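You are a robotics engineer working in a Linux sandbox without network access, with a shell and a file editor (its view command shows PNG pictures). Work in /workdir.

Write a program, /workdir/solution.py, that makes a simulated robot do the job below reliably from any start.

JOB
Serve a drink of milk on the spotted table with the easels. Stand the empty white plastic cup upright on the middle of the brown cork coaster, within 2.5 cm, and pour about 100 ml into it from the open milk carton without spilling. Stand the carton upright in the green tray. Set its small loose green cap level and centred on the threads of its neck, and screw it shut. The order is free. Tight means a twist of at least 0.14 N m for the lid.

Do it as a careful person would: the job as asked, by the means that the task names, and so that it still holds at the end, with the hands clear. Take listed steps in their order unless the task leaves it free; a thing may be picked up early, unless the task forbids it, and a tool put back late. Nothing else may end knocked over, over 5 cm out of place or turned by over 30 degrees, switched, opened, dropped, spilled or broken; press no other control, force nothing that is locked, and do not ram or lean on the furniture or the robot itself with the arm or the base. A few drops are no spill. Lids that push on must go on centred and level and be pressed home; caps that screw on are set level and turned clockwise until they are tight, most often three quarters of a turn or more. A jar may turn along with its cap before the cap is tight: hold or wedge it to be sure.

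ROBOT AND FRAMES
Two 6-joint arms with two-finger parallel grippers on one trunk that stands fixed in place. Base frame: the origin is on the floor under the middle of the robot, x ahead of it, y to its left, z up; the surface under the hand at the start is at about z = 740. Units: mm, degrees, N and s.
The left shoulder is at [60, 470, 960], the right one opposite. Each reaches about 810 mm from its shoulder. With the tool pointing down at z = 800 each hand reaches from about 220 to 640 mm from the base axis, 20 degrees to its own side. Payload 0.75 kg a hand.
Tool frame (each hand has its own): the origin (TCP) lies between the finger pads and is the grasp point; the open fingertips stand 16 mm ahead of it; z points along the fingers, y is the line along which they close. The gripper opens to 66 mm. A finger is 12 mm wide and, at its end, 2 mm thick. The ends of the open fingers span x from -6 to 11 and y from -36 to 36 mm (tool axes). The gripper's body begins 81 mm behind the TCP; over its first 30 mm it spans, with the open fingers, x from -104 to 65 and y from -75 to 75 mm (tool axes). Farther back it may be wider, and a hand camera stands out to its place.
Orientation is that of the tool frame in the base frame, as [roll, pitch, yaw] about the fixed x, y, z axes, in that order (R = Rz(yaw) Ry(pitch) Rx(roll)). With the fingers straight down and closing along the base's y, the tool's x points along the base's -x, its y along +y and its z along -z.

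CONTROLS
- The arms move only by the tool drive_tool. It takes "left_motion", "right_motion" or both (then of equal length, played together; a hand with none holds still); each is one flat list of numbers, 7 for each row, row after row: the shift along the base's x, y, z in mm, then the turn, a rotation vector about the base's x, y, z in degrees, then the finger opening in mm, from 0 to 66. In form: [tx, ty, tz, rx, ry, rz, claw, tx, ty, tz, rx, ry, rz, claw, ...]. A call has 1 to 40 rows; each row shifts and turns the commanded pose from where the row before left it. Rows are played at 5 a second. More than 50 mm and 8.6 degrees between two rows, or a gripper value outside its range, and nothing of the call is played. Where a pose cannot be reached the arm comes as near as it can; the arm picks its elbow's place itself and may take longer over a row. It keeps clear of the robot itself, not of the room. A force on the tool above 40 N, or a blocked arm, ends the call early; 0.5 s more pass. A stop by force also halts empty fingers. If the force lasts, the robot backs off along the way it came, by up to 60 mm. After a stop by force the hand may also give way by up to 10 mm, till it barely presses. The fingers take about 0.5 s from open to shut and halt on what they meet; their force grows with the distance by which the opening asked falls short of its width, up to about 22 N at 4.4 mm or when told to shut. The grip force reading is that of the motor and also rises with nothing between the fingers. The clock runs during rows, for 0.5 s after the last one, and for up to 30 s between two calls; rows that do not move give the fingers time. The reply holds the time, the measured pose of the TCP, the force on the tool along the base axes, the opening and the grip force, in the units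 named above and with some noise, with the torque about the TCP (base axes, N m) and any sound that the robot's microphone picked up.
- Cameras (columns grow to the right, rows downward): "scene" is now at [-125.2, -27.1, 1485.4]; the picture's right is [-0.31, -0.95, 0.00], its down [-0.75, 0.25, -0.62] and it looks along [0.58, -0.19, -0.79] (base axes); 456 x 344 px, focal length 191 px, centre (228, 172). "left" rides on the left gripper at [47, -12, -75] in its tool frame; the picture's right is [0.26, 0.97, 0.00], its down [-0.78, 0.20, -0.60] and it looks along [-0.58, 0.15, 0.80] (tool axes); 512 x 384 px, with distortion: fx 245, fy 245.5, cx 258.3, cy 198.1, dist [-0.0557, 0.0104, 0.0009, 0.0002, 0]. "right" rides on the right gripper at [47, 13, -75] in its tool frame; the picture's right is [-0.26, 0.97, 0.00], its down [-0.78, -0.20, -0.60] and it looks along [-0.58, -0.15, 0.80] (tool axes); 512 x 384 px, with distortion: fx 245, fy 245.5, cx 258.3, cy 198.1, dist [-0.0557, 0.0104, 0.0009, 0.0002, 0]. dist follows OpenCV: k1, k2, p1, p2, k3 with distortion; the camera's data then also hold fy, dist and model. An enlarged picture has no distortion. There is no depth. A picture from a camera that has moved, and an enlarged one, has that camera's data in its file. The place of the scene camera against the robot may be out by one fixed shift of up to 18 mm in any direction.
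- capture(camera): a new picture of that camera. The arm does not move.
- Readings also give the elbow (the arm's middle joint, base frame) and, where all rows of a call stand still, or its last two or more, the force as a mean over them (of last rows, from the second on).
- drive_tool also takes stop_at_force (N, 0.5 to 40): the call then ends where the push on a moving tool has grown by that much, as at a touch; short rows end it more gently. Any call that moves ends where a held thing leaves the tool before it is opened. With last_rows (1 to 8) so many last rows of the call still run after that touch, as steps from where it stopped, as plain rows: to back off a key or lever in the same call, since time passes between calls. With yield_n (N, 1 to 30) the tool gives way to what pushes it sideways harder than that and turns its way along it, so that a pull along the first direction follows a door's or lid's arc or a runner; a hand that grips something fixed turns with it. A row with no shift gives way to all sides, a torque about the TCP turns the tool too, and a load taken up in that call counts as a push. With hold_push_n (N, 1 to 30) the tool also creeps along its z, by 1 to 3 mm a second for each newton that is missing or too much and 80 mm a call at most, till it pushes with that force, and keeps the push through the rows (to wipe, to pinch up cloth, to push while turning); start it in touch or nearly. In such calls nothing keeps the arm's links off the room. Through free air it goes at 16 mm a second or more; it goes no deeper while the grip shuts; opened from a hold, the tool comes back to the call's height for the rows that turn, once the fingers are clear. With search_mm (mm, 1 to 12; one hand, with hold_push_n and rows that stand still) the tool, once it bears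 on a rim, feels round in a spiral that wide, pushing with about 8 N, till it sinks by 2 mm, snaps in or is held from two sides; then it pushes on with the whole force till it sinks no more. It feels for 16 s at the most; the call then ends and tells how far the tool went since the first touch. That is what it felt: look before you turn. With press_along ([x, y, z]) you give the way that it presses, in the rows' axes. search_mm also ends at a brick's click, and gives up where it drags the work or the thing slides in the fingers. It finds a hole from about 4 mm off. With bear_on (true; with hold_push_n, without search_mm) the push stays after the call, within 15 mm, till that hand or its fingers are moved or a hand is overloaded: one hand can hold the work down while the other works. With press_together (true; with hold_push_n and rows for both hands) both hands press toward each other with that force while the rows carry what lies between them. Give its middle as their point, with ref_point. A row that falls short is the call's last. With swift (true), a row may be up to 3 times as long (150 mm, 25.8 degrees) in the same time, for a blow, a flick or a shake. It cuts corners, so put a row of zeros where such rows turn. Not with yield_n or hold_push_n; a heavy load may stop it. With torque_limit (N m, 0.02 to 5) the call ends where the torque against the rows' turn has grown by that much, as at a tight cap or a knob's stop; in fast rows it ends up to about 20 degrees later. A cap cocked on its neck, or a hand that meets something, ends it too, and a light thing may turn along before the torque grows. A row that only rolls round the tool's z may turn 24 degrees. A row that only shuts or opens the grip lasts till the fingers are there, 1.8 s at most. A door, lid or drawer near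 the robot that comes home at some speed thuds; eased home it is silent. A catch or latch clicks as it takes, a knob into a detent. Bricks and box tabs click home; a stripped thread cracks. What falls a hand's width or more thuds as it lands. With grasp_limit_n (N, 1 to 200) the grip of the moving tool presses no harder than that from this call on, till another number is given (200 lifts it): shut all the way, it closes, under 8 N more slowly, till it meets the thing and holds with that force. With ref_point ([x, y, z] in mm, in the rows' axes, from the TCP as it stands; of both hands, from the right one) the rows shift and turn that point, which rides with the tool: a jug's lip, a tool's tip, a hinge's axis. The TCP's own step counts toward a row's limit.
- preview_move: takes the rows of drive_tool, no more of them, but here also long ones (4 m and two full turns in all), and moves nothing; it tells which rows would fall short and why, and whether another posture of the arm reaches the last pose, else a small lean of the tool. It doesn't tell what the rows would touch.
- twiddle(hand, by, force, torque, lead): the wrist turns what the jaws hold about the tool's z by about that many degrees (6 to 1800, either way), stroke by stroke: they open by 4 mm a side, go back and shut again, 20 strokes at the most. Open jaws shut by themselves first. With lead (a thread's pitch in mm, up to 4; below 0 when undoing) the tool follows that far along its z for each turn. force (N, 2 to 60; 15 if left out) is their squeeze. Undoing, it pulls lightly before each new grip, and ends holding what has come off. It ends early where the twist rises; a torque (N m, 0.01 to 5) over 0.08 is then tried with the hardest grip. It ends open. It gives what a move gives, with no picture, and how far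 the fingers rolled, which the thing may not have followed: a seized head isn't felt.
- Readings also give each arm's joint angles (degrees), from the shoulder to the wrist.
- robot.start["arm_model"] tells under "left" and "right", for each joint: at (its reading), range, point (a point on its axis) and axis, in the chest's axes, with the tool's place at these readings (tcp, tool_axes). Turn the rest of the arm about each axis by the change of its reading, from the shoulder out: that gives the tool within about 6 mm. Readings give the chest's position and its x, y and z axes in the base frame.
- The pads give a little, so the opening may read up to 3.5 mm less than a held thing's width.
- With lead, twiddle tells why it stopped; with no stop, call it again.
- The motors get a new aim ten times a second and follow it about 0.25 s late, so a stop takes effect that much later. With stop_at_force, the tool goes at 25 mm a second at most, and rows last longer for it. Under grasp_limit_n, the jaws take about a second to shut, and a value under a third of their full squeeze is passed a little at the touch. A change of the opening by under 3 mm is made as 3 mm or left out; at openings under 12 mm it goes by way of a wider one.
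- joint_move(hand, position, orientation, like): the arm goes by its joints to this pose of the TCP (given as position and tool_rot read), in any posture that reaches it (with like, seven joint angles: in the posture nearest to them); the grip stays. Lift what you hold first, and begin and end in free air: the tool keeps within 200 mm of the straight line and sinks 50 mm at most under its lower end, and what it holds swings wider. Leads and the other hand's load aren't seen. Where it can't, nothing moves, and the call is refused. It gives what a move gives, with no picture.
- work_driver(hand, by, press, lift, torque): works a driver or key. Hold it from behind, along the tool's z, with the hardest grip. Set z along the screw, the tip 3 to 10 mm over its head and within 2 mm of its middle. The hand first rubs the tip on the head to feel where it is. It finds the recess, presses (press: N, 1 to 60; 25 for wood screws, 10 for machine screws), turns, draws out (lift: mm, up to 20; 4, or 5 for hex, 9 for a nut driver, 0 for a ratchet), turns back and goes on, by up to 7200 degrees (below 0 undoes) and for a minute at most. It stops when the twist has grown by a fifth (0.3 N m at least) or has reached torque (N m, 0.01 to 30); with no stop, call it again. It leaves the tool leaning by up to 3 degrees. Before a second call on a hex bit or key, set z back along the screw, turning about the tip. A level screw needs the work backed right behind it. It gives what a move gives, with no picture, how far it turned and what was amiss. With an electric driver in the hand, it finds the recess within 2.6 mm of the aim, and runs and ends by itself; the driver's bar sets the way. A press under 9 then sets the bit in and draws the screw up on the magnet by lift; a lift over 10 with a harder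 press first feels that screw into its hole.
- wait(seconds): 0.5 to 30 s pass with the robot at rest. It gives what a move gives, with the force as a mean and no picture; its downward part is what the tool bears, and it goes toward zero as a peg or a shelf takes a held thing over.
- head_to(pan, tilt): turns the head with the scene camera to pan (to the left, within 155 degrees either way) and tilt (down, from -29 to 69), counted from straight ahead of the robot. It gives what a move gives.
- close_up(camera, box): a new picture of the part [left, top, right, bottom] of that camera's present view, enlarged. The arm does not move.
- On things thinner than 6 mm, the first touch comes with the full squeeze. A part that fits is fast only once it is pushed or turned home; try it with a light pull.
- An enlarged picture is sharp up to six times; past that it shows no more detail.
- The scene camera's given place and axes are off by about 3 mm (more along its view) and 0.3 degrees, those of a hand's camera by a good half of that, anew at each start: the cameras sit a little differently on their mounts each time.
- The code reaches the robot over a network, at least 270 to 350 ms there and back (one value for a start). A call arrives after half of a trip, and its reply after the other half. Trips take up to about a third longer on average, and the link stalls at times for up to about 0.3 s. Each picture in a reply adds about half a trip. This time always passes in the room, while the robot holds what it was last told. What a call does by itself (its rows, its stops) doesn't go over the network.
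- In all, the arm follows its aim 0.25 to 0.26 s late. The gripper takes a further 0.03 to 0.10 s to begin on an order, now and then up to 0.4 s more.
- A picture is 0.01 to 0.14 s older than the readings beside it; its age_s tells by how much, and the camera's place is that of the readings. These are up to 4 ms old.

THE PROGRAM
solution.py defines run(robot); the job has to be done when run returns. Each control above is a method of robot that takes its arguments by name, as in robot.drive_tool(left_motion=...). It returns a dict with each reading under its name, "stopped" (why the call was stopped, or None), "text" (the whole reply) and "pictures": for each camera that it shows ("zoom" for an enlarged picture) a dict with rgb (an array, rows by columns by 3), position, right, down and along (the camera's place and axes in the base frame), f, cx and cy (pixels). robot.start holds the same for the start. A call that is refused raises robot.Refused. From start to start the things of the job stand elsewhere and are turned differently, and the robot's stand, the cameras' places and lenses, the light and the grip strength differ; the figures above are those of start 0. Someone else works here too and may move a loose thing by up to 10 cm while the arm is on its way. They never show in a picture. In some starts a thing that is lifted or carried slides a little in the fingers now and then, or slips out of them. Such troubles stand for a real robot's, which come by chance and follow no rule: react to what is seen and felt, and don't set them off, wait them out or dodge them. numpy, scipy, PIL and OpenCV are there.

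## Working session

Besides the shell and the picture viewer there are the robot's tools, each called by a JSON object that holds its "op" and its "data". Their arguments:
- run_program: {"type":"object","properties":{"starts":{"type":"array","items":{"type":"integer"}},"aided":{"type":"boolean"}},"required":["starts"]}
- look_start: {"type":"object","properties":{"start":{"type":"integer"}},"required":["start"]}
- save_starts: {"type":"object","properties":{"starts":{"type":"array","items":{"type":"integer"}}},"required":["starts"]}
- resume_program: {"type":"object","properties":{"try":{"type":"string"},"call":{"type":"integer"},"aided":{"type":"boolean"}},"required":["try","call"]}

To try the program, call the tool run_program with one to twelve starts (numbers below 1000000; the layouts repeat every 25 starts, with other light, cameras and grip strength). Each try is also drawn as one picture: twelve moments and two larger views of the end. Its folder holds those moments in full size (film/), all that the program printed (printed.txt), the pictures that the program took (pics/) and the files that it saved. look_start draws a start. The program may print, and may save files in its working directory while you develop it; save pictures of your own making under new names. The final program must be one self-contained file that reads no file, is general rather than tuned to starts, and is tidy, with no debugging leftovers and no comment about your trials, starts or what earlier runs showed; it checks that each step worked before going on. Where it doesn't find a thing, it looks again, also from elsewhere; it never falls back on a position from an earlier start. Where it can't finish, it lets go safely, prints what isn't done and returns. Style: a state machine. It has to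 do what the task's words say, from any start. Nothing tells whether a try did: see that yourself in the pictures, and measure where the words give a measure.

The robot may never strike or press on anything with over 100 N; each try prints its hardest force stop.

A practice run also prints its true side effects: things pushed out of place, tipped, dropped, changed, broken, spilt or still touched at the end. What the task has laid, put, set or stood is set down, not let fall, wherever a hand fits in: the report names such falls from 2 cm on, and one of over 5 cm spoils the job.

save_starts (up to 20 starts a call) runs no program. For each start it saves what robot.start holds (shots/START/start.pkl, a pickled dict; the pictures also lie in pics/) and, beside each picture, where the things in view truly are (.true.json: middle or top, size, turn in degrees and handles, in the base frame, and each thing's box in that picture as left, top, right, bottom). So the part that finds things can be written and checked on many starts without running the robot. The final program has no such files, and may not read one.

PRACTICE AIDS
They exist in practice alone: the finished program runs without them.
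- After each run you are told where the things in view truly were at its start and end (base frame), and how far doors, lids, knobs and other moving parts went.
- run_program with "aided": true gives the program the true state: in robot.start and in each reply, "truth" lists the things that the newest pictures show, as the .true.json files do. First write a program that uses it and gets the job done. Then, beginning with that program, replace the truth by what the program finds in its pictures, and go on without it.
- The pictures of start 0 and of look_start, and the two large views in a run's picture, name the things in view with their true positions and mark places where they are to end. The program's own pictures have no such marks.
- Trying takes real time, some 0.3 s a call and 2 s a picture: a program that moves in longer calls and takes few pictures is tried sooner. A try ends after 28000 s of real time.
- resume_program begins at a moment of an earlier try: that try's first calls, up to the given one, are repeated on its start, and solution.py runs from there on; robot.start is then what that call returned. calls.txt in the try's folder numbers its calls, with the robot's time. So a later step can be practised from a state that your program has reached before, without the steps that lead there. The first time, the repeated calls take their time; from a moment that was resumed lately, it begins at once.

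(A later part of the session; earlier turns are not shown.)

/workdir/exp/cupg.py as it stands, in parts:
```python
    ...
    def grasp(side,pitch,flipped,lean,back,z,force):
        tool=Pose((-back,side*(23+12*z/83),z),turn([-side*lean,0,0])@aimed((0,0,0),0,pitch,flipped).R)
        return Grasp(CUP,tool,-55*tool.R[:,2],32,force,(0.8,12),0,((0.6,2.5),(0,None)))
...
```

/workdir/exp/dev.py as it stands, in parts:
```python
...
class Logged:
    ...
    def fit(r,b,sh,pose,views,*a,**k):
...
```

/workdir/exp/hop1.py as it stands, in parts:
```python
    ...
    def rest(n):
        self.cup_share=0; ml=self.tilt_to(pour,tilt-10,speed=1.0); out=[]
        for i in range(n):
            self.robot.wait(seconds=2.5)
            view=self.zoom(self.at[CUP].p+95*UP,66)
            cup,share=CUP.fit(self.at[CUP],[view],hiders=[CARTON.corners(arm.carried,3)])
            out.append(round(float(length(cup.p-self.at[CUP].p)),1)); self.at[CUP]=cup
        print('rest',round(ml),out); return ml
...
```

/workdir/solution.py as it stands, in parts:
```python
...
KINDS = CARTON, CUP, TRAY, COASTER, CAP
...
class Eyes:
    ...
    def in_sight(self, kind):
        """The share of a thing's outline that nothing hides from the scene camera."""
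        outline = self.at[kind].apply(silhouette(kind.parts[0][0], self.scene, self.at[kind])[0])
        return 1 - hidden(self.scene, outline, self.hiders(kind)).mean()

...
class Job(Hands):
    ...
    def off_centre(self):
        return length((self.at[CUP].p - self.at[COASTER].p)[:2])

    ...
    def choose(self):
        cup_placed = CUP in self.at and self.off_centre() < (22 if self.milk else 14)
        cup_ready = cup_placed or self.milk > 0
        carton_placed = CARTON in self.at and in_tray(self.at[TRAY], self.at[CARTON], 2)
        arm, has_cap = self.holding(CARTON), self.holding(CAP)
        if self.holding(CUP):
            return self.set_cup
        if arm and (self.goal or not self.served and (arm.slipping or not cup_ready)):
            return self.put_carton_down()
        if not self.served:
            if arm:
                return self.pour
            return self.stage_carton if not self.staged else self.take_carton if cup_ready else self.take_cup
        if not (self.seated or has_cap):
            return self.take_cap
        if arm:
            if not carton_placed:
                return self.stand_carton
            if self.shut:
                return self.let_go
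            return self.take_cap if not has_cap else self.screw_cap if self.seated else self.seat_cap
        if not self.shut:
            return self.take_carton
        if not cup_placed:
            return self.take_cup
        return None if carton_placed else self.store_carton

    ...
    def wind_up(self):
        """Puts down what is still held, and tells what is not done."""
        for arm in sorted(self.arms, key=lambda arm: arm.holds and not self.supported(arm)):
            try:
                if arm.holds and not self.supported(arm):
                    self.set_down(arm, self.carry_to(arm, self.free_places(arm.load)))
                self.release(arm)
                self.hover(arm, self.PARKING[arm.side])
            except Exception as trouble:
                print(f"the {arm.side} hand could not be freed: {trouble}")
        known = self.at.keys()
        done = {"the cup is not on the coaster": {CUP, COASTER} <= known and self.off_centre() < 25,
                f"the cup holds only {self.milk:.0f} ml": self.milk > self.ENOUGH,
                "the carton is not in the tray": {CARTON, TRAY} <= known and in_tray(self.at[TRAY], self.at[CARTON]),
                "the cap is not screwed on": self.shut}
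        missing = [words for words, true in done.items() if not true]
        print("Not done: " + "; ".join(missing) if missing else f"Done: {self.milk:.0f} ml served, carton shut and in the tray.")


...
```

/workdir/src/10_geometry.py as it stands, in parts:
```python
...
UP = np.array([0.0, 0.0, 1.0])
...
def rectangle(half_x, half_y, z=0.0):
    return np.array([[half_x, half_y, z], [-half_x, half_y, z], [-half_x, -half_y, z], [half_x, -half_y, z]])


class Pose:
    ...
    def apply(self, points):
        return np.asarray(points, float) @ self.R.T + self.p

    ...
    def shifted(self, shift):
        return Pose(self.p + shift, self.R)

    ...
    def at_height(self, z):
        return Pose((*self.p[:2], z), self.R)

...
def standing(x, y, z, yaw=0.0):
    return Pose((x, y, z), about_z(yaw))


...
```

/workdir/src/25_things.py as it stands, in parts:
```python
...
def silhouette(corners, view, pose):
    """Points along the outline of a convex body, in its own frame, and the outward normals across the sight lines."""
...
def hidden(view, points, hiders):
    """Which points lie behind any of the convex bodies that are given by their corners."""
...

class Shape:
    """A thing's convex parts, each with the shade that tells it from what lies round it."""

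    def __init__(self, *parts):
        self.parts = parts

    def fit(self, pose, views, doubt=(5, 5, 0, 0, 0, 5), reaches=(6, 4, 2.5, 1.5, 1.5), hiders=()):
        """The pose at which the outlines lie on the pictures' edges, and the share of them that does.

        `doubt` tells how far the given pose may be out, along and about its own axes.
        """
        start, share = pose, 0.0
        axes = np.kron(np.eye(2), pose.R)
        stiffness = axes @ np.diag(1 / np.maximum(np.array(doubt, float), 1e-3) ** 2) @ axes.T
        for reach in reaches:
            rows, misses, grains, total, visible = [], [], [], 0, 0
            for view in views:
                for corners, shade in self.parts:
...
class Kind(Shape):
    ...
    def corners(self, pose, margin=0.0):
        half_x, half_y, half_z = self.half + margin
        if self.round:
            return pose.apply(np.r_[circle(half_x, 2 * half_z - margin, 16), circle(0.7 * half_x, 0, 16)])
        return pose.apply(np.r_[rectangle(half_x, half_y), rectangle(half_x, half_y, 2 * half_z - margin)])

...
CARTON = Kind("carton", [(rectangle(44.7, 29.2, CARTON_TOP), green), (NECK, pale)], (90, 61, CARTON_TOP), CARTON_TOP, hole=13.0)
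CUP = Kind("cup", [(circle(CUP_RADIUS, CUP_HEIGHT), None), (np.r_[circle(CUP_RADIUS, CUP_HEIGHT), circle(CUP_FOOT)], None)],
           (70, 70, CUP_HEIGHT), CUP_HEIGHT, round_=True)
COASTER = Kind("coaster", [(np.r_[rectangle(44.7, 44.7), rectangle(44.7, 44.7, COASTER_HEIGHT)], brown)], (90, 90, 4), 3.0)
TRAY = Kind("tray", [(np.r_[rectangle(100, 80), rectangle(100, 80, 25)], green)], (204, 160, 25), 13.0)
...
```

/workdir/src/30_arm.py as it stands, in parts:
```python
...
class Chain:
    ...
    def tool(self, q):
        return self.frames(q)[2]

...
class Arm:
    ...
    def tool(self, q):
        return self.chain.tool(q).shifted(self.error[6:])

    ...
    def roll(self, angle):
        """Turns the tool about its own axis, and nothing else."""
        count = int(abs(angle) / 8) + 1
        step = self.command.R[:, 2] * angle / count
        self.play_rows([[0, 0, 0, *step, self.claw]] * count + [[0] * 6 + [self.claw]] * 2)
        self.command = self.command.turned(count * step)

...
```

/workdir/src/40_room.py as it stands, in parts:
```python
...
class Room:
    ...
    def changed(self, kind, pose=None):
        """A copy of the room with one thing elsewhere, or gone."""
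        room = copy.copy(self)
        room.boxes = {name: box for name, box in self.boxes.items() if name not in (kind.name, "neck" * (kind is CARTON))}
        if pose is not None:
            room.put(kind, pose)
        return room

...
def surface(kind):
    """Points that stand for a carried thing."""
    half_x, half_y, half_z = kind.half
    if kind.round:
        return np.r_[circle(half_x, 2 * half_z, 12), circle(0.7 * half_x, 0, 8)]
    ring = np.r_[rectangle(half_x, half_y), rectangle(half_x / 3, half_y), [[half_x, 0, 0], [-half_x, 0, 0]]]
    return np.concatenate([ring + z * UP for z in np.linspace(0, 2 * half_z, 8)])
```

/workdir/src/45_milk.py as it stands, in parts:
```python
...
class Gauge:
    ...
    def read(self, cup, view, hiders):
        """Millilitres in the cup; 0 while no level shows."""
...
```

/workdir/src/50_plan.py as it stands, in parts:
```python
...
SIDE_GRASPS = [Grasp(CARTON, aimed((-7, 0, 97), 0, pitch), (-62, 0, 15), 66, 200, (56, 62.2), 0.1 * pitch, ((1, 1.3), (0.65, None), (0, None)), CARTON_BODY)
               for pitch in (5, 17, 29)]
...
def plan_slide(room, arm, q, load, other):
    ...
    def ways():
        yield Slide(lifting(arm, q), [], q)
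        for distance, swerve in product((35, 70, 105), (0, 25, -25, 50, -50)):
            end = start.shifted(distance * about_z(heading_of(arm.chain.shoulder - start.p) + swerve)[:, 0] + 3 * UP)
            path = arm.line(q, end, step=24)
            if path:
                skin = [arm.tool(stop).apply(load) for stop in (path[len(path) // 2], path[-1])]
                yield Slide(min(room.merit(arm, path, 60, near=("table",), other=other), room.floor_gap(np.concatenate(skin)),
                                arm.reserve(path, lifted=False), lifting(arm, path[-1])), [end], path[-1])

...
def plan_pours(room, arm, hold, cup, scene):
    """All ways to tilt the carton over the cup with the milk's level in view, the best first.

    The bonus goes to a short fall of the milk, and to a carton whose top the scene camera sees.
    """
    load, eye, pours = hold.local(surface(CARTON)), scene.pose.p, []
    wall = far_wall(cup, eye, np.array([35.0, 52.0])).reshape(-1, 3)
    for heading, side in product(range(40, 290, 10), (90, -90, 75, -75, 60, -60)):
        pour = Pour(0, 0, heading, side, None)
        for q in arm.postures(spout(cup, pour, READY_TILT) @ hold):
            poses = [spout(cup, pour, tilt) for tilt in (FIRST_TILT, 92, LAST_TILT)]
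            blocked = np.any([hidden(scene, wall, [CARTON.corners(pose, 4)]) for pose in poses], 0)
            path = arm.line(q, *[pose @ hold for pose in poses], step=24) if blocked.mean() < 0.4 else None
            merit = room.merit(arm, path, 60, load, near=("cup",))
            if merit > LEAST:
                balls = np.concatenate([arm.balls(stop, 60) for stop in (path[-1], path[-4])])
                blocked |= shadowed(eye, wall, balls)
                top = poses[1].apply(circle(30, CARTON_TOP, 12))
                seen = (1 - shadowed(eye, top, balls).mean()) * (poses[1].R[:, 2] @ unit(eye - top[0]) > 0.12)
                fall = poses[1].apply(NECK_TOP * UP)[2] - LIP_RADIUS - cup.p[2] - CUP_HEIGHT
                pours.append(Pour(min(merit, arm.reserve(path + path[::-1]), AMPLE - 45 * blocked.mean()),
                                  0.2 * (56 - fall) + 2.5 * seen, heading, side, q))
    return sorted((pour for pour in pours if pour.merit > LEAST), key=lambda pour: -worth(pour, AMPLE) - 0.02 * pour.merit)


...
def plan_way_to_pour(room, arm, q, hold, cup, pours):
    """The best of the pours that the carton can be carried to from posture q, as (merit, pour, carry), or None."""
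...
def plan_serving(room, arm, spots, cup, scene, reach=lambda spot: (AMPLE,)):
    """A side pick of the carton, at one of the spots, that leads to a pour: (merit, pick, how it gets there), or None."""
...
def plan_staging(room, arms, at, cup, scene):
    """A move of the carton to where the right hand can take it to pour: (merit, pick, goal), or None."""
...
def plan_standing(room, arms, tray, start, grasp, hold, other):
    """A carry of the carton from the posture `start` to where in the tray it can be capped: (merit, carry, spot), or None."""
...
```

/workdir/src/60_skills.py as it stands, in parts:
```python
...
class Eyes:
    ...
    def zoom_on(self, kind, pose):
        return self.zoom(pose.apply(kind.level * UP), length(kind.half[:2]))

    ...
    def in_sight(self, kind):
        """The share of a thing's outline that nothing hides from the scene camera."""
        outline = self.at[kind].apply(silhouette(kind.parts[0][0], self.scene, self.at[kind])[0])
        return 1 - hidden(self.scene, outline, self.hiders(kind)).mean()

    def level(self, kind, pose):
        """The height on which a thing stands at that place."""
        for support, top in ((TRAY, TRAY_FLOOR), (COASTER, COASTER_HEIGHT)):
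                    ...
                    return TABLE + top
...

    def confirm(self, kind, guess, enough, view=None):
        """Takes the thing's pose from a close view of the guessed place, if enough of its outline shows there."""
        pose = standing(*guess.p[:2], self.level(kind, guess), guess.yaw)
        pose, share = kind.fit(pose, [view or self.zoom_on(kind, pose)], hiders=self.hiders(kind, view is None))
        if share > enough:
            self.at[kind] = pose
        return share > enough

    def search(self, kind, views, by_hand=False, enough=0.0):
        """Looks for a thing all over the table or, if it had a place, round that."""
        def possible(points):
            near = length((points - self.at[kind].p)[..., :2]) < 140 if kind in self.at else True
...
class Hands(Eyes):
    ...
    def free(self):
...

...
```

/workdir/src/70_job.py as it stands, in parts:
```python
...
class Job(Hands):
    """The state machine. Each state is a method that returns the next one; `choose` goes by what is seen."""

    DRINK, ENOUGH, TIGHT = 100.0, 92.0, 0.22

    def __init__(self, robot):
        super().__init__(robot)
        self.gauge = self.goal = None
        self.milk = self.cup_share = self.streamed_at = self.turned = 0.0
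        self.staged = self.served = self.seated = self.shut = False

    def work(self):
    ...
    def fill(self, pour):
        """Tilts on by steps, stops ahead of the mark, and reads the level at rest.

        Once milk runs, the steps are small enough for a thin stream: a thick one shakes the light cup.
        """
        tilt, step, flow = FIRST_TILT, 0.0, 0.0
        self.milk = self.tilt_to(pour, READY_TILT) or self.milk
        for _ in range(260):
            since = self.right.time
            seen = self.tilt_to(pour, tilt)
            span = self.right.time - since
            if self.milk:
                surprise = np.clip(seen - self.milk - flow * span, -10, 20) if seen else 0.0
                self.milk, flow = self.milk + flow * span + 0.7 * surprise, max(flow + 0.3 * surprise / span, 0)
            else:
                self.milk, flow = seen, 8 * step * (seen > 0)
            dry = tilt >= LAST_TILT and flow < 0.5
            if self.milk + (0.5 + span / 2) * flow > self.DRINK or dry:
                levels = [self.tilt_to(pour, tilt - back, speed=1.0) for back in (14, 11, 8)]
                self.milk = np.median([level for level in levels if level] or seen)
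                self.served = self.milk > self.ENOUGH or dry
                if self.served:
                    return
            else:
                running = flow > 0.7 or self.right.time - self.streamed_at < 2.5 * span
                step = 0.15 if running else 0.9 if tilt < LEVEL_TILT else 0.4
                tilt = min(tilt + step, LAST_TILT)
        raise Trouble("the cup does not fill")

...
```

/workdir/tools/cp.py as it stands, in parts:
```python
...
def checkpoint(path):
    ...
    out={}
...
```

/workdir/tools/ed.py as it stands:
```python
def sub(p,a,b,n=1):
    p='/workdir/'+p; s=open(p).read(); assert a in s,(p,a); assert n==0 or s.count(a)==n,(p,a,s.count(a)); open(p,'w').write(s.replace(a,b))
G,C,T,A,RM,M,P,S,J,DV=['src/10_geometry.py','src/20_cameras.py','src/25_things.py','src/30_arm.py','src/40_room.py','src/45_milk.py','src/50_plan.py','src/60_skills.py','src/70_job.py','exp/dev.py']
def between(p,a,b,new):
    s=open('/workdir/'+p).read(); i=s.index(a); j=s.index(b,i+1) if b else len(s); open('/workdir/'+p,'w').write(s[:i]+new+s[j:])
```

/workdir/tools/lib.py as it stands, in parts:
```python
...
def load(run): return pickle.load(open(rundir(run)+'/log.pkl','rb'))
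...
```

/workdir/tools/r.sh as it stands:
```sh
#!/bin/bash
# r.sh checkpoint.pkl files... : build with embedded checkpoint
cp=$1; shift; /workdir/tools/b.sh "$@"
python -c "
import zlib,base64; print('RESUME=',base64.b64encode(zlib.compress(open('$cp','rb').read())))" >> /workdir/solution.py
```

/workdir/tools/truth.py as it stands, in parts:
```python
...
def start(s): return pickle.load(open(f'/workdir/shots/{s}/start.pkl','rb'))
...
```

```bash
cd /workdir && cat > /tmp/e.py <<'E'
exec(open('/workdir/tools/ed.py').read())
sub(T,'''class Shape:
    """A thing's convex parts, each with the shade that tells it from what lies round it."""

    def __init__(self, *parts):
        self.parts = parts
''','''class Shape:
    """A thing's convex parts, each with the shade that tells it from what lies round it."""

    def __init__(self, *parts):
        self.parts = parts

    def overlap(self, pose, view, bodies):
        """The share of the main outline that falls within other bodies' outlines."""
        return hidden(view, pose.apply(silhouette(self.parts[0][0], view, pose)[0]), bodies).mean()
''')
sub(S,'''        outline = self.at[kind].apply(silhouette(kind.parts[0][0], self.scene, self.at[kind])[0])
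        return 1 - hidden(self.scene, outline, self.hiders(kind)).mean()
''','''        return 1 - kind.overlap(self.at[kind], self.scene, self.hiders(kind))
''')
sub(S,'''        """Takes the thing's pose from a close view of the guessed place, if enough of its outline shows there."""
        pose = standing(*guess.p[:2], self.level(kind, guess), guess.yaw)
        pose, share = kind.fit(pose, [view or self.zoom_on(kind, pose)], hiders=self.hiders(kind, view is None))
''','''        """Takes the thing's pose from a close view of the guessed place, if enough of its outline shows there.

        Less is asked of the carton's green top where the green tray lies behind it.
        """
        pose = standing(*guess.p[:2], self.level(kind, guess), guess.yaw)
        hiders, view = self.hiders(kind, view is None), view or self.zoom_on(kind, pose)
        pose, share = kind.fit(pose, [view], hiders=hiders)
        if kind is CARTON and TRAY in self.at:
            enough *= 1 - 0.45 * kind.overlap(pose, view, [TRAY.corners(self.at[TRAY])])
''')
sub(P,'''                skin = [arm.tool(stop).apply(load) for stop in (path[len(path) // 2], path[-1])]
''','''                skin = np.linspace(start.apply(load), end.apply(load), 20)[4:]
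''')
sub(RM,'''    """Points that stand for a carried thing."""''','''    """Points that stand for a carried thing; those round a box's foot lie too close for a tray's wall to pass."""''')
sub(RM,'''    ring = np.r_[rectangle(half_x, half_y), rectangle(half_x / 3, half_y), [[half_x, 0, 0], [-half_x, 0, 0]]]
    return np.concatenate([ring + z * UP for z in np.linspace(0, 2 * half_z, 8)])''','''    corners = rectangle(half_x, half_y)
    foot = np.linspace(corners, np.roll(corners, 1, 0), 9, endpoint=False).reshape(-1, 3)
    ring = np.r_[corners, rectangle(half_x / 3, half_y), [[half_x, 0, 0], [-half_x, 0, 0]]]
    return np.concatenate([foot, *(ring + z * UP for z in np.linspace(0, 2 * half_z, 8)[1:])])''')
sub(P,'''    The bonus goes to a short fall of the milk, and to a carton whose top the scene camera sees.
''','''    The bonus goes to a short fall of the milk, to a carton whose top the scene camera sees,
    and to one that has no low corner to drip from.
''')
sub(P,'''0.2 * (56 - fall) + 2.5 * seen, heading, side, q))''','''0.2 * (56 - fall) + 2.5 * seen - 4 * (abs(side) < 70), heading, side, q))''')
sub(J,'''if self.milk + (0.5 + span / 2) * flow > self.DRINK or dry:''','''if self.milk + span / 2 * flow > self.DRINK + self.SWELL or dry:''')
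sub(J,'''    DRINK, ENOUGH, TIGHT = 100.0, 92.0, 0.22''','''    DRINK, ENOUGH, SWELL, TIGHT = 100.0, 92.0, 3.0, 0.22''')
sub(J,'''        """Tilts on by steps, stops ahead of the mark, and reads the level at rest.
''','''        """Tilts on by steps up to the mark, and reads the level again at rest: under the stream it swells.
''')
E
python /tmp/e.py && grep -n "np.concatenate(skin)" src/50_plan.py && cat > /tmp/t.py <<'E'
exec(open('/workdir/tools/cp.py').read())
j=checkpoint('/workdir/runs/055_start2010/cp_313_take_carton.pkl')
t=time.time()
plan=plan_serving(j.room,j.right,[j.at[CARTON]],j.at[CUP],j.scene); print(plan and plan[0],time.time()-t)
t=time.time()
cup=j.at[CUP]
mv=plan_staging(j.room,j.free(),j.at,cup,j.scene); print(mv and (mv[0],mv[1].arm.side,mv[2].p,mv[2].yaw),time.time()-t)
j=checkpoint('/workdir/runs/055_start2010/cp_694_stand_carton.pkl')
arm=j.right
for tray in (j.at[TRAY], j.at[TRAY].shifted((-22,-5,0))):
    j.at[TRAY]=tray
    p=plan_standing(j.room,j.arms,tray,arm.q,arm.load.grasp,arm.load.hold,None); print(tray.p,p and (p[0],p[2].p,p[2].yaw))
j=checkpoint('/workdir/runs/055_start2010/cp_716_survey.pkl')
print(CARTON.overlap(j.at[CARTON],j.scene,[TRAY.corners(j.at[TRAY])]))
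E
python /tmp/t.py
```

```text
96:                yield Slide(min(room.merit(arm, path, 60, near=("table",), other=other), room.floor_gap(np.concatenate(skin)),
None 3.851053237915039
(np.float64(11.432997207688885), 'left', array([272.06, -12.67, 740.  ]), np.float64(-90.00000000000001)) 35.19854760169983
[338.47 132.75 740.  ] None
[316.47 127.75 740.  ] None
1.0
```

```bash
cd /workdir && sed -i 's/enough \*= 1 - 0.45 \* kind.overlap/enough *= 1 - 0.35 * kind.overlap/' src/60_skills.py && tools/r.sh runs/055_start2010/cp_716_survey.pkl && grep -c SLIDE runs/055_*/debug.txt runs/050_*/debug.txt runs/048_*/debug.txt | grep -v ":0"
```

```text
built
runs/055_start2010/debug.txt:1
runs/055_start2015/debug.txt:2
runs/055_start2023/debug.txt:1
runs/050_start1012/debug.txt:1
runs/048_start216/debug.txt:1
```

```bash
cd /workdir && cat > /tmp/t2.py <<'E'
exec(open('/workdir/tools/cp.py').read())
import os,re
for r in ['055_start2015','055_start2023','050_start1012','048_start216','055_start2010','055_start2007']:
    for f in sorted(glob.glob(f'/workdir/runs/{r}/cp_*_take_carton.pkl'),key=lambda f:int(f.split('cp_')[1].split('_')[0]))[:1]+sorted(glob.glob(f'/workdir/runs/{r}/cp_*_stage_carton.pkl'))[:1]:
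        j=checkpoint(f); t=time.time()
        if 'take_carton' in f:
            plan=plan_serving(j.room,j.right,[j.at[CARTON]],j.at[CUP],j.scene); out=plan and (round(plan[0],1),SIDE_GRASPS.index(plan[1].grasp))
            if plan:
                room=j.room.changed(CARTON);hold=plan[1].grasp.tool
                w=plan_way_to_pour(room,j.right,plan[1].at,hold,j.at[CUP],plan_pours(room,j.right,hold,j.at[CUP],j.scene)); out=out,w and (w[1].heading,w[1].side,round(w[1].merit,1),len(w[2].slide))
        else:
            cup=j.at[COASTER].at_height(744); mv=plan_staging(j.room,j.free(),j.at,cup,j.scene); out=mv and (round(mv[0],1),mv[1].arm.side,mv[2].p,round(mv[2].yaw))
        print(r,os.path.basename(f),out,round(time.time()-t),flush=True)
E
nohup python /tmp/t2.py > /tmp/t2.out 2>&1 &
```

```text
(no output)
```

{"op": "resume_program", "data": {"try": "runs/055_start2010", "call": 716}}

```text
start 2010: the program ran to its end; ended at 1643 s after 310 calls; force stops 0; side effects: water cup tipped; cork back tipped; spilled 98 ml or g; cork back was pushed out of place; something was spilt; picture: runs/056_start2010/film.png
truly, at the start (base frame, mm): plastic cup middle [537.0, -93.0, 782.0], turned -178.0 degrees; cork coaster back middle [388.0, -150.0, 742.0], turned 1.0 degrees; long life milk carton middle [323.0, -31.0, 842.0], turned -81.0 degrees; finished tray top [340.0, 140.0, 744.0], turned -90.0 degrees; finished work tray middle [340.0, 140.0, 752.0], turned -90.0 degrees; near table easel board middle [573.0, 278.0, 909.0], turned to 56.2 degrees (shut 20.0, open 80.0); pencil sketch middle [405.0, -125.0, 740.0], its own corners [[396.0, 56.0, 740.0], [231.0, -73.0, 740.0], [414.0, -307.0, 741.0], [579.0, -178.0, 740.0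]], 100% lying open; coloured pencil middle [278.0, -249.0, 744.0], turned -160.0 degrees; flower painting middle [540.0, 328.0, 885.0], turned -90.0 degrees; lid middle [300.0, 270.0, 745.0], turned 180.0 degrees; far table easel board middle [543.0, -472.0, 909.0], turned to 56.2 degrees (shut 20.0, open 80.0); blank canvas middle [553.0, -482.0, 952.0], turned -90.0 degrees
truly, at the end (base frame, mm): plastic cup middle [384.0, -164.0, 769.0], turned -145.0 degrees; cork coaster back middle [408.0, -198.0, 785.0], turned 36.0 degrees; long life milk carton middle [260.0, 117.0, 845.0], turned -89.0 degrees; lid middle [260.0, 117.0, 945.0], turned -163.0 degrees; blank canvas middle [553.0, -482.0, 952.0], turned -90.0 degrees; far table easel board middle [543.0, -472.0, 909.0], turned to 56.2 degrees (shut 20.0, open 80.0); pencil sketch middle [365.0, -585.0, 740.0], its own corners [[465.0, -485.0, 740.0], [255.0, -496.0, 740.0], [265.0, -685.0, 740.0], [475.0, -675.0, 740.0]], 100% lying open; flower painting middle [540.0, 328.0, 885.0], turned -90.0 degrees; near table easel board middle [573.0, 278.0, 909.0], turned to 56.2 degrees (shut 20.0, open 80.0); finished work tray middle [321.0, 135.0, 752.0], turned -90.0 degrees
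truly, parts that move: near table easel board turns from 20 (shut) to 80 (open) degrees: 56.2 at the start, 56.2 to 56.2 on the way, 56.2 at the end; far table easel board turns from 20 (shut) to 80 (open) degrees: 56.2 at the start, 56.2 to 56.2 on the way, 56.2 at the end
set_cup: the coaster has been moved
set_cup: the coaster has been moved
survey: the cup can't be found
survey: the cup can't be found
survey: the cup can't be found
survey: the cup can't be found
survey: the cup can't be found
Not done: the cup is not on the coaster
calls 1026 t 1643.0 cpu 88
```

```bash
cd /workdir; cat /tmp/t2.out; awk '/== take_cup/{p=1} p' runs/056_start2010/debug.txt | cut -c1-180 | head -90
```

```text
055_start2015 cp_85_take_carton.pkl ((np.float64(7.4), 1), (90, 90, np.float64(7.4), 1)) 3
055_start2015 cp_13_stage_carton.pkl (np.float64(8.7), 'left', array([448.74,  10.16, 740.  ]), 15) 32
055_start2023 cp_42_take_carton.pkl ((np.float64(13.0), 1), (180, 75, 25.0, 1)) 8
055_start2023 cp_13_stage_carton.pkl (np.float64(13.1), 'right', array([398.52,  -8.51, 740.  ]), 15) 43
050_start1012 cp_82_take_carton.pkl ((np.float64(21.2), 1), (100, 90, np.float64(23.9), 0)) 3
050_start1012 cp_13_stage_carton.pkl (np.float64(11.4), 'left', array([365.18,  38.86, 740.  ]), -135) 63
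048_start216 cp_41_take_carton.pkl ((np.float64(9.7), 2), (170, 90, np.float64(12.8), 1)) 5
048_start216 cp_13_stage_carton.pkl (np.float64(10.1), 'left', array([389.54,  41.13, 740.  ]), 30) 39
055_start2010 cp_72_take_carton.pkl ((np.float64(9.8), 1), (240, -90, np.float64(9.8), 0)) 9
055_start2010 cp_13_stage_carton.pkl (np.float64(10.1), 'left', array([301.19, -13.07, 740.  ]), -105) 24
055_start2007 cp_73_take_carton.pkl ((np.float64(16.1), 0), (70, -60, np.float64(16.1), 0)) 8
055_start2007 cp_13_stage_carton.pkl (np.float64(16.6), 'right', array([342.36,  14.47, 744.  ]), 105) 8
[800 1143] == take_cup cpu 9
[800 1143]   pick right FULL_CUP_GRASPS[4] yaw -49 merit 25 [ 52.   27.7 100.6 -14.9  48.1 -69. ]
[802 1155]   sight right True [ 0.5  0.2  0.5  0.1 -0.3  0. ]
[803 1155]   fit CUP confirm sh 0.67 d [ 0.1 -0.  -0.  -0.  -0.  -1.4] mid [ 378.1 -134.6  785.5] 10 0 true None
[805 1159]   sight right True [ 0.9 -0.9 -0.3 -0.  -0.1 -0. ]
[805 1159]   fit CUP aim sh 0.65 d [ 2.  -1.3 -0.   0.  -0.  -0. ] mid [ 380.1 -135.9  785.5] -49 0 true None
[806 1163]   go r [ 346.7 -153.1  851.1] gap [ 1.3  0.6  1.6  0.1 -0.2  0.1] calls 1 open 32.0 F [ 4.6  6.1 -0.9]
[807 1163]   sight right True [ 1.  -0.6 -0.3  0.  -0.2  0. ]
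[807 1163]   fit CUP aim sh 0.70 d [ 0.  0. -0.  0. -0. -0.] mid [ 380.1 -135.8  785.5] -49 0 true None
[808 1167]   go r [ 353.6 -155.   817. ] gap [-0.2  0.8  1.8  0.3 -0.1  0.2] calls 1 open 32.0 F [ 4.8  5.1 -3.6]
[809 1170]   grip r (0, 14) 4.8 14.5 moved [-0.8  1.4  0.1]
[809 1170] == set_cup cpu 11
[809 1170]   in_sight coaster 0.45
[810 1170]   fit COASTER confirm sh 0.59 d [-1.5 -1.5  0.   0.  -0.  -5.1] mid [ 384.  -159.4  742. ] 7 0 true None
[810 1170]   carry merit 18  [array([ 353.1, -154.5,  833.3]), array([ 355. , -166.3,  833.3]), array([ 357. , -178.1,  833.3])] q [ 51.7  28.  100.3 -14.7  48.2 -69.4] burden 9.7
[811 1174]   go r [ 353.1 -154.5  833.3] gap [ 0.3 -0.6  1.3  0.1 -0.2  0.1] calls 1 open 4.8 F [ 4.9  5.7 -2.7]
[812 1174]   fit CUP g sh 0.78 d [-0.3  0.4 -2.   1.6 -0.9  0. ] mid [ 379.5 -136.4  799.8] -49 2 true None
[812 1174]   LEARN [ 0.2 -2.2 -2.9] [-1.7 -0.6 -0. ]
[812 1174]   LOAD cup slide 1.2  tilt 2 [ 379.5 -136.4  799.8] None
[813 1177]   go r [ 357.  -178.1  836.2] gap [ 2.  -0.7  0.5  0.1 -0.1 -0.5] calls 1 open 4.8 F [ 0.   2.2 -3.9]
[814 1177]   fit CUP g sh 0.86 d [-0.   0.2  0.2  0.4  0.2  0. ] mid [ 382.  -160.1  804.2] -48 2 true None
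[814 1177]   LOAD cup slide 1.2  tilt 2 [ 381.9 -159.9  803.9] None
[814 1177]   in_sight coaster 0.66
[815 1177]   fit COASTER confirm sh 0.01 d [ 0.2 -1.5  0.  -0.  -0.  -0.4] mid [ 384.2 -160.9  742. ] 7 0 true None
[817 1177]   search coaster (array([ 402. , -188.4,  740. ]), np.float64(0.61))
[818 1177]   fit COASTER confirm sh 0.57 d [-0.  -0.   0.  -0.   0.   0.1] mid [ 402.  -188.4  742. ] 8 0 true None
[818 1177] !! TROUBLE the coaster has been moved
[818 1177] == recover cpu 13
[820 1183] == survey cpu 13
[821 1183]   fit CARTON confirm sh 0.37 d [-0. -0.  0.  0. -0. -0.] mid [259.   80.1 845.8] 90 0 true None
[823 1183]   search carton (array([260.4,  80.1, 740. ]), np.float64(0.33))
[824 1183]   fit CARTON confirm sh 0.38 d [-1.4  0.  -0.   0.  -0.   0.2] mid [259.1  80.1 845.7] 90 0 true None
[824 1183]   in_sight tray 0.57
[825 1183]   fit TRAY confirm sh 0.64 d [ 2.8 -0.  -0.   0.   0.  -0. ] mid [318.8 127.  752.5] 0 0 true None
[825 1183]   in_sight coaster 0.47
[826 1183]   fit COASTER confirm sh 0.56 d [ 0.7  0.   0.  -0.   0.  -0.1] mid [ 402.7 -188.4  742. ] 7 0 true None
[827 1183] == set_cup cpu 14
[827 1183]   in_sight coaster 0.47
[828 1183]   fit COASTER confirm sh 0.56 d [ 0.1 -0.   0.   0.   0.  -0.1] mid [ 402.8 -188.4  742. ] 7 0 true None
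[828 1183]   carry merit 18  [array([ 355.3, -177.3,  836.3]), array([ 366.3, -191.4,  836.3]), array([ 377.4, -205.6,  836.2])] q [ 49.5  23.2 103.8 -14.1  48.9 -72.7] burden 9.3
[829 1190]   go r [ 355.3 -177.3  836.3] gap [-0.3 -0.1 -0.4 -0.1  0.1 -0. ] calls 1 open 4.8 F [-1.2 -0.8 -3.2]
[830 1190]   fit CUP g sh 0.83 d [0.  0.1 0.2 0.5 0.1 0. ] mid [ 383.1 -160.   805.3] -48 2 true None
[830 1190]   LOAD cup slide 1.2  tilt 2 [ 383.  -159.8  805.1] None
[831 1193]   go r [ 377.4 -205.6  836.2] gap [ 3.4 -2.6  0.7 -0.3 -0.2 -0.5] calls 1 open 5.1 F [-1.5  1.7 -3.6]
[832 1193]   fit CUP g sh 0.71 d [ 0.5  2.3 -0.8  2.5 -0.5  0. ] mid [ 400.7 -185.7  801.6] -48 3 true None
[832 1193]   LEARN [ 0.6 -0.6 -1.8] [-2.  -1.5 -0. ]
[832 1193]   LOAD cup slide 3.0  tilt 3 [ 400.7 -185.7  801.6] None
[832 1193]   in_sight coaster 0.68
[833 1193]   fit COASTER confirm sh 0.03 d [ 0.4 -3.2  0.  -0.   0.   0.6] mid [ 403.1 -191.6  742. ] 8 0 true None
[835 1193]   search coaster (array([ 416.9, -208.5,  740. ]), np.float64(0.53))
[836 1193]   fit COASTER confirm sh 0.51 d [-0.  -0.3  0.   0.   0.  -0.1] mid [ 416.9 -208.8  742. ] 7 0 true None
[836 1193] !! TROUBLE the coaster has been moved
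[836 1193] == recover cpu 16
[838 1200] == survey cpu 16
[839 1200]   fit CARTON confirm sh 0.37 d [-0.  0.  0.  0. -0. -0.] mid [259.   80.2 845.8] 90 0 true None
[841 1200]   search carton (array([260.4,  80. , 740. ]), np.float64(0.35))
[842 1200]   fit CARTON confirm sh 0.38 d [-1.3  0.2  0.   0.  -0.   0.2] mid [259.   80.2 845.8] 90 0 true None
[842 1200]   in_sight tray 0.57
[843 1200]   fit TRAY confirm sh 0.65 d [ 0.1 -0.  -0.   0.   0.   0. ] mid [318.9 127.  752.5] 0 0 true None
[843 1200]   in_sight coaster 0.51
[844 1200]   fit COASTER confirm sh 0.50 d [ 0.9 -0.2  0.   0.   0.   0.2] mid [ 417.8 -208.9  742. ] 7 0 true None
[845 1200] == set_cup cpu 18
[845 1200]   in_sight coaster 0.51
[846 1200]   fit COASTER confirm sh 0.50 d [ 0.1 -0.   0.   0.   0.   0. ] mid [ 417.8 -209.   742. ] 7 0 true None
[846 1200]   carry merit 19  [array([ 375.1, -203.1,  888.2]), array([ 383.9, -214.3,  888.1]), array([ 392.7, -225.6,  888. ])] q [ 45.1  23.1 103.9 -13.8  49.6 -78. ] burden 9.2
[847 1209]   go r [ 375.1 -203.1  888.2] gap [-0.8  0.6 -0.3 -0.1 -0.2  0.3] calls 1 open 5.8 F [ 5.1  6.7 -0.8]
[848 1209]   fit CUP g sh 0.66 d [-2.7  3.4 -4.3  1.   1.1  0.1] mid [ 400.8 -183.4  850.4] -48 4 true None
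[848 1209]   LEARN [-2.1  0.3 -4.3] [ 0.2 -1.5 -0. ]
[848 1209]   LOAD cup slide 7.4  tilt 4 [ 400.8 -183.4  850.4] None
[849 1212]   go r [ 392.7 -225.6  892.4] gap [ 2.4 -1.3 -1.9 -0.2 -0.1  0.3] calls 1 open 5.8 F [-1.1  0.7 -1.5]
[850 1212]   fit CUP g sh 0.69 d [-1.3  1.   0.3  0.8  1.   0. ] mid [ 414.4 -206.1  855.5] -48 3 true None
[850 1212]   LEARN [0.2 0.1 0.4] [ 0.3 -1.3  0. ]
[850 1212]   LOAD cup slide 6.9  tilt 3 [ 414.4 -206.1  855.5] None
[850 1212]   in_sight coaster 0.83
[851 1212]   fit COASTER confirm sh 0.00 d [0. 0. 0. 0. 0. 0.] mid [ 417.8 -209.   742. ] 7 0 true None
[853 1212]   search coaster None
[854 1219]   go r [ 393.7 -227.2  832.9] gap [ 2.4 -9.7 -6.4 -1.   0.5 -1.2] calls 1 open 3.4 F [-7.7  5.4  5. ]
[855 1222]   go r [ 393.7 -227.2  823.4] gap [-0.1 -6.3 -7.9 -1.1  1.  -0.5] calls 1 open 3.4 F [-6.6 11.6 19.6]
[856 1223]   relax [-0.4 -0.  -0.1 -0.1  0.1  0.1]
[856 1223]   set [0.8 7.9 8. ] None
[856 1223] == let_go cpu 19
[857 1225]   relax [-0.4 -0.   0.1 -0.   0.  -0. ]
[858 1226]   grip r (32,) 32.3 0.1 moved [-0.2  0.6  0.2]
[859 1230]   go r [ 379.8 -213.1  887.3] gap [ 0.2 -1.2 -1.2 -0.1  0.1  0. ] calls 1 open 32.0 F [ 0.1 -0.1 -1.8]
[859 1230] == survey cpu 19
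[861 1236]   fit CARTON confirm sh 0.34 d [-0.  -1.5  0.   0.  -0.   0. ] mid [259.   78.6 845.8] 90 0 true None
[863 1236]   search carton (array([258.8,  78.7, 740. ]), np.float64(0.37))
[864 1236]   fit CARTON confirm sh 0.36 d [ 0.2 -0.   0.   0.  -0.  -2.4] mid [259.   78.6 845.8] 90 0 true None
[866 1244]   sight right True [ 0.5  0.  -0.1 -0.3 -0.  -0. ]
[866 1244]   search carton None
```

```bash
cd /workdir && awk '/== take_cup/{exit} 1' runs/056_start2010/debug.txt | grep -v "  go \|sight\|jump" | cut -c1-170 | head -90; cat tools/ov.py
```

```text
[716 990] == survey cpu 2
[721 1004]   fit CARTON confirm sh 0.57 d [-0.1  0.8  0.  -0.  -0.   2.8] mid [256.7 109.6 845.8] 93 0 true None
[722 1004]   fit CUP confirm sh 0.72 d [-0.1  0.  -0.   0.  -0.  -0.8] mid [ 378.1 -134.6  785.5] 12 0 true None
[723 1004]   fit TRAY confirm sh 0.69 d [ 1.6  0.  -0.  -0.   0.   0. ] mid [315.8 127.1 752.5] 0 0 true None
[724 1004]   fit COASTER confirm sh 0.72 d [-0.1  0.1  0.  -0.  -0.   0.2] mid [ 385.5 -158.   742. ] 12 0 true None
[724 1004] == take_carton cpu 3
[724 1004]   pick right SIDE_GRASPS[1] yaw 93 merit 17 [  61.2   45.6   93.7  130.7   41.  -148.8]
[727 1013]   fit CARTON confirm sh 0.55 d [-0.   0.   0.  -0.  -0.  -0.2] mid [256.7 109.6 845.8] 92 0 true None
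[729 1017]   fit CARTON_BODY aim sh 0.67 d [-1.5  3.   0.3  0.   0.   0.2] mid [255.3 112.6 846. ] 93 0 true None
[729 1017]   aimed [3.  1.2 0.2]
[733 1023]   fit CARTON_BODY aim sh 0.81 d [ 0.2  0.1 -1.8  0.   0.  -0.4] mid [255.6 112.5 844.1] 92 0 true None
[733 1023]   aimed [ 0.1 -0.2 -1.8]
[735 1027]   fit CARTON_BODY aim sh 0.72 d [-0.9 -0.5  3.   0.   0.   1.7] mid [254.7 112.1 847.1] 94 0 true None
[735 1027]   aimed [ 0.2 -0.1 -0.9]
[737 1033]   grip r (0, 200) 60.5 23.4 moved [ 0.5 -0.   0.2]
[738 1033]   fit CARTON confirm sh 0.61 d [-1.  -0.2 -0.  -0.  -0.   0.3] mid [255.7 109.3 845.7] 93 0 true None
[738 1033] == seat_cap cpu 4
[739 1033]   fit CARTON confirm sh 0.59 d [-0.  -3.4 -0.   0.  -0.   0.3] mid [255.7 109.3 845.7] 93 0 true None
[739 1033]   carry merit 16  [array([ 316.5,  328.9, 1040. ]), array([ 150.9,  256.6, 1017.5]), array([255. , 108.9, 995. ])] q [ 26.  -12.7 108.1   0.2  84.   40.9] burd
[741 1036]   fit CAP g sh 0.84 d [ 0.4  0.3 -1.3 -0.   0.  -0. ] mid [ 316.9  329.4 1016.3] 15 0 true None
[741 1036]   LOAD cap slide 9.5 SLID tilt 0 [ 316.4  329.1 1017.6] None
[743 1043]   fit CAP g sh 0.48 d [-0.2 -0.   0.7  0.  -0.  -0. ] mid [256.8 110.6 970.7] 15 1 true None
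[743 1043]   fit CAP g sh 0.55 d [1.  0.4 2.1 0.  0.  0. ] mid [258.  111.  966.1] 15 1 true None
[743 1043]   fit CAP g sh 0.31 d [2.5 0.7 1.5 0.  0.  0. ] mid [259.4 111.4 958.5] 15 1 true None
[743 1043]   fit CAP g sh 0.33 d [3.5 0.7 2.  0.  0.  0. ] mid [260.4 111.5 951.9] 15 1 true None
[743 1043]   fit CAP g sh 0.29 d [ 6.   1.3  2.2 -0.   0.   0. ] mid [262.9 112.2 943.2] 15 1 true None
[743 1043]   LOAD cap slide 9.5 SLID tilt 1 [257.  110.6 970. ] None
[745 1043]   fit CAP measure_cap sh 0.52 d [-0.5 -0.2  1.5 -0.   0.   0. ] mid [256.5 110.6 971.4] 15 1 true None
[745 1043]   fit CARTON measure_cap sh 0.61 d [ 1.3 -0.9 -0.6 -0.2 -0.5 -1.8] mid [256.2 108.9 845.1] 91 1 true None
[745 1043]   MISS [ -1.1  -1.4 -19.1] hold [-0.2  0.3 25.5]
[749 1049]   fit CAP measure_cap sh 0.57 d [-0.3 -0.2  1.2  0.   0.   0. ] mid [254.7 108.9 965.6] 15 0 true None
[749 1049]   fit CARTON measure_cap sh 0.62 d [ 1.1  0.7  1.5  0.3 -0.5 -0.2] mid [256.3 109.1 846.6] 91 1 true None
[749 1049]   MISS [ -0.1   0.1 -11.8] hold [ 0.1  0.2 24.2]
[760 1067]   fit CAP measure_cap sh 0.74 d [ 0.1 -0.1  0.7  0.  -0.   0. ] mid [255.8 108.4 948.2] 15 0 true None
[760 1067]   fit CARTON measure_cap sh 0.62 d [ 1.3 -1.4  0.3 -0.1 -0.2 -0.1] mid [257.2 107.9 846.9] 91 1 true None
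[760 1067]   MISS [-0.8 -0.3  5.9] hold [ 0.1  0.1 23.5]
[760 1067] == screw_cap cpu 7
[761 1070]   relax [ 0.4  0.4  0.2 -0.  -0.1  0.2]
[762 1071]   grip l (38,) 38.1 0.0 moved [ 0.   0.3 -0. ]
[763 1073]   roll -17 q5 90 twist 0.01 open 38.1 [256.3 109.8 967.1] None None
[767 1081]   grip l (0, 19) 26.5 18.2 moved [ 0.2 -0.2  0.4]
[768 1083]   roll 45 q5 46 twist 0.09 open 26.5 [256.5 109.9 961.4] None None
[769 1086]   roll 45 q5 1 twist 0.08 open 26.5 [255.8 109.5 961.2] None None
[770 1088]   roll 45 q5 -44 twist 0.1 open 26.5 [255.5 109.5 961. ] None None
[771 1090]   roll 12 q5 -56 twist 0.15 open 26.5 [255.6 109.6 961. ] None None
[772 1092]   roll 12 q5 -68 twist 0.05 open 26.5 [255.7 109.7 961.1] None None
[773 1094]   roll 45 q5 -113 twist 0.1 open 26.2 [255.4 109.8 961. ] None None
[774 1096]   roll 12 q5 -125 twist 0.09 open 26.2 [255.5 109.9 960.7] None None
[775 1097]   roll 12 q5 -137 twist 0.06 open 26.2 [255.6 110.  960.8] None None
[776 1099]   roll 12 q5 -149 twist 0.08 open 26.2 [255.6 109.9 960.8] None None
[777 1101]   roll 12 q5 -161 twist 0.09 open 26.2 [255.6 109.8 960.9] None None
[778 1102]   relax [-0.  -0.  -0.2  0.   0.  -0.1]
[779 1104]   grip l (38,) 38.4 0.1 moved [ 0.1 -0.1  0.3]
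[780 1111]   roll -251 q5 90 twist -0.07 open 38.4 [256.9 109.4 962.4] None None
[781 1113]   grip l (0, 19) 26.5 17.9 moved [-0.  -0.1 -0. ]
[782 1115]   roll 12 q5 79 twist 0.15 open 26.5 [256.6 109.4 962.1] None None
[783 1117]   roll 12 q5 67 twist 0.29 open 26.5 [256.5 109.4 962.1] None None
[784 1118]   roll 7 q5 61 twist 0.35 open 26.5 [256.5 109.4 962.1] None None
[784 1118] == let_go cpu 7
[785 1120]   relax [ 0.  -0.1 -0.  -0.1  0.   0.2]
[786 1121]   grip l (44,) 44.5 0.0 moved [ 0.1 -0.1  0.4]
[788 1126]   relax [ 0.   0.1  0.1 -0.1 -0.1  0. ]
[789 1127]   grip r (66,) 66.0 0.0 moved [0.2 0.1 0. ]
[790 1131] == survey cpu 7
[793 1143]   fit CARTON confirm sh 0.40 d [-3.2  2.   0.  -0.  -0.   3. ] mid [256.1 109.7 845.8] 94 0 true None
[795 1143]   search carton (array([260.4,  80. , 740. ]), np.float64(0.35))
[796 1143]   fit CARTON confirm sh 0.37 d [-1.4  0.2  0.   0.  -0.   0.2] mid [259.   80.1 845.8] 90 0 true None
[797 1143]   fit CUP confirm sh 0.70 d [-0.  -0.  -0.   0.  -0.  -0.7] mid [ 378.  -134.6  785.5] 11 0 true None
[798 1143]   fit TRAY confirm sh 0.41 d [ 0.3 -0.1 -0.   0.  -0.   0.1] mid [316.  127.  752.5] 0 0 true None
[799 1143]   fit COASTER confirm sh 0.71 d [ 0. -0.  0. -0. -0. -0.] mid [ 385.5 -158.   742. ] 12 0 true None
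exec(open('/workdir/tools/lib.py').read())
# ov.py run n1 n2 ... : fits drawn over their pictures (red start, green result)
L=load(sys.argv[1]); want=[int(x) for x in sys.argv[2:]]; n=0; ims=[];lab=[]; P={}
for e in L[1:]:
    if e[0]!='cmd':
        n+=1
        for c,p in e[3].get('pictures',{}).items(): P[n]=p
    elif e[1]=='fit' and e[3][0] in want:
        m,c,p0,R0,p1,R1,vs,sh,hid=e[3]; shape=eval(e[2]); v=View(P[max(k for k in P if k<=m)]).placed(Pose(*vs[-1])); S=1.3
        im=cv2.resize(v.rgb,None,fx=S,fy=S,interpolation=cv2.INTER_CUBIC)
        for pose,col in((Pose(p0,R0),(255,0,0)),(Pose(p1,R1),(0,255,0))):
            for corners,_ in shape.parts:
                for x in v.project(pose.apply(silhouette(corners,v,pose)[0])): cv2.circle(im,tuple(int(round(a)) for a in (x+.5)*S-.5),1,col,-1)
        ims.append(im); lab.append(f'{m} {e[2]} {c} {sh:.2f}')
mont(ims[:6],2,labels=lab)
```

```bash
cd /workdir && cat > /tmp/e.py <<'E'
exec(open('/workdir/tools/ed.py').read())
sub(S,'''        """Takes the thing's pose from a close view of the guessed place, if enough of its outline shows there.

        Less is asked of the carton's green top where the green tray lies behind it.
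        """
        pose = standing(*guess.p[:2], self.level(kind, guess), guess.yaw)
        hiders, view = self.hiders(kind, view is None), view or self.zoom_on(kind, pose)
        pose, share = kind.fit(pose, [view], hiders=hiders)
        if kind is CARTON and TRAY in self.at:
            enough *= 1 - 0.35 * kind.overlap(pose, view, [TRAY.corners(self.at[TRAY])])
''','''        """Takes the thing's pose from a close view of the guessed place, if enough of its outline shows there."""
        pose = standing(*guess.p[:2], self.level(kind, guess), guess.yaw)
        pose, share = kind.fit(pose, [view or self.zoom_on(kind, pose)], hiders=self.hiders(kind, view is None))
''')
sub(S,'''        """The share of a thing's outline that nothing hides from the scene camera."""
        return 1 - kind.overlap(self.at[kind], self.scene, self.hiders(kind))
''','''        """The share of a thing's outline that the scene camera can see. The carton's green top is faint before the tray."""
        backdrop = [TRAY.corners(self.at[TRAY])] if kind is CARTON and TRAY in self.at else []
        covered, faint = (kind.overlap(self.at[kind], self.scene, bodies) for bodies in (self.hiders(kind), backdrop))
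        return (1 - covered) * (1 - 0.6 * faint)
''')
sub(J,"self.off_centre() < (22 if self.milk else 14)","self.off_centre() < (self.ON_COASTER if self.milk else 14)")
sub(J,"self.off_centre() < 25,","self.off_centre() < self.ON_COASTER,")
sub(J,'''    DRINK, ENOUGH, SWELL, TIGHT = 100.0, 92.0, 3.0, 0.22''','''    DRINK, ENOUGH, SWELL = 100.0, 92.0, 3.0
    ON_COASTER, TIGHT = 25.0, 0.22''')
E
python /tmp/e.py && cat src/[0-8]*.py > solution.py && python - <<'E'
import runpy,ast,re
d=runpy.run_path('/workdir/solution.py'); print('run' in d)
src=open('/workdir/solution.py').read()
t=ast.parse(src)
names=[n.name for n in ast.walk(t) if isinstance(n,(ast.FunctionDef,ast.ClassDef))]
print([n for n in set(names) if len(re.findall(r'\b'+n+r'\b',src))<2])
consts=set(re.findall(r'\b[A-Z][A-Z_]{2,}\b',src)); print([c for c in consts if len(re.findall(r'\b'+c+r'\b',src))<2])
print(len(src.splitlines()),max(map(len,src.splitlines())))
E
cat > /tmp/t.py <<'E'
exec(open('/workdir/tools/cp.py').read())
for f in ['055_start2010/cp_716_survey.pkl','055_start2010/cp_301_survey.pkl','055_start2010/cp_38_survey.pkl']:
    j=checkpoint('/workdir/runs/'+f); print([round(j.in_sight(k),2) for k in KINDS if k in j.at])
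import os
for d in sorted(glob.glob('/workdir/runs/055_*')):
    f=sorted(glob.glob(d+'/cp_*_wind_up.pkl'))[0]; j=checkpoint(f)
    if CARTON in j.at: print(d[-4:],round(j.in_sight(CARTON),2),j.at[CARTON].p-j.at[TRAY].p)
E
python /tmp/t.py
```

```text
True
['__matmul__']
['MORPH_ELLIPSE', 'MORPH_OPEN', 'MORPH_TOPHAT', 'INTER_LINEAR', 'BORDER_REPLICATE']
2138 156
[np.float64(0.4), np.float64(0.36), np.float64(0.58), np.float64(0.29)]
[np.float64(1.0), np.float64(1.0), np.float64(0.75), np.float64(0.76), np.float64(1.0)]
[np.float64(0.78), np.float64(0.77), np.float64(1.0), np.float64(1.0), np.float64(1.0)]
2000 1.0 [5.08 2.79 4.  ]
2002 0.78 [-18.76   0.29   4.  ]
2003 0.74 [-20.14  -7.78   4.  ]
2005 0.73 [-15.45 -10.66   4.  ]
2007 0.78 [-15.22   5.62   4.  ]
2009 0.86 [-33.63  -3.14   4.  ]
2011 0.74 [-34.56   0.96   4.  ]
2013 1.0 [8.08 6.18 4.  ]
2015 0.97 [-36.1  -8.7   4. ]
2022 0.8 [-16.81 -14.07   4.  ]
2023 1.0 [0.23 7.56 4.  ]
```

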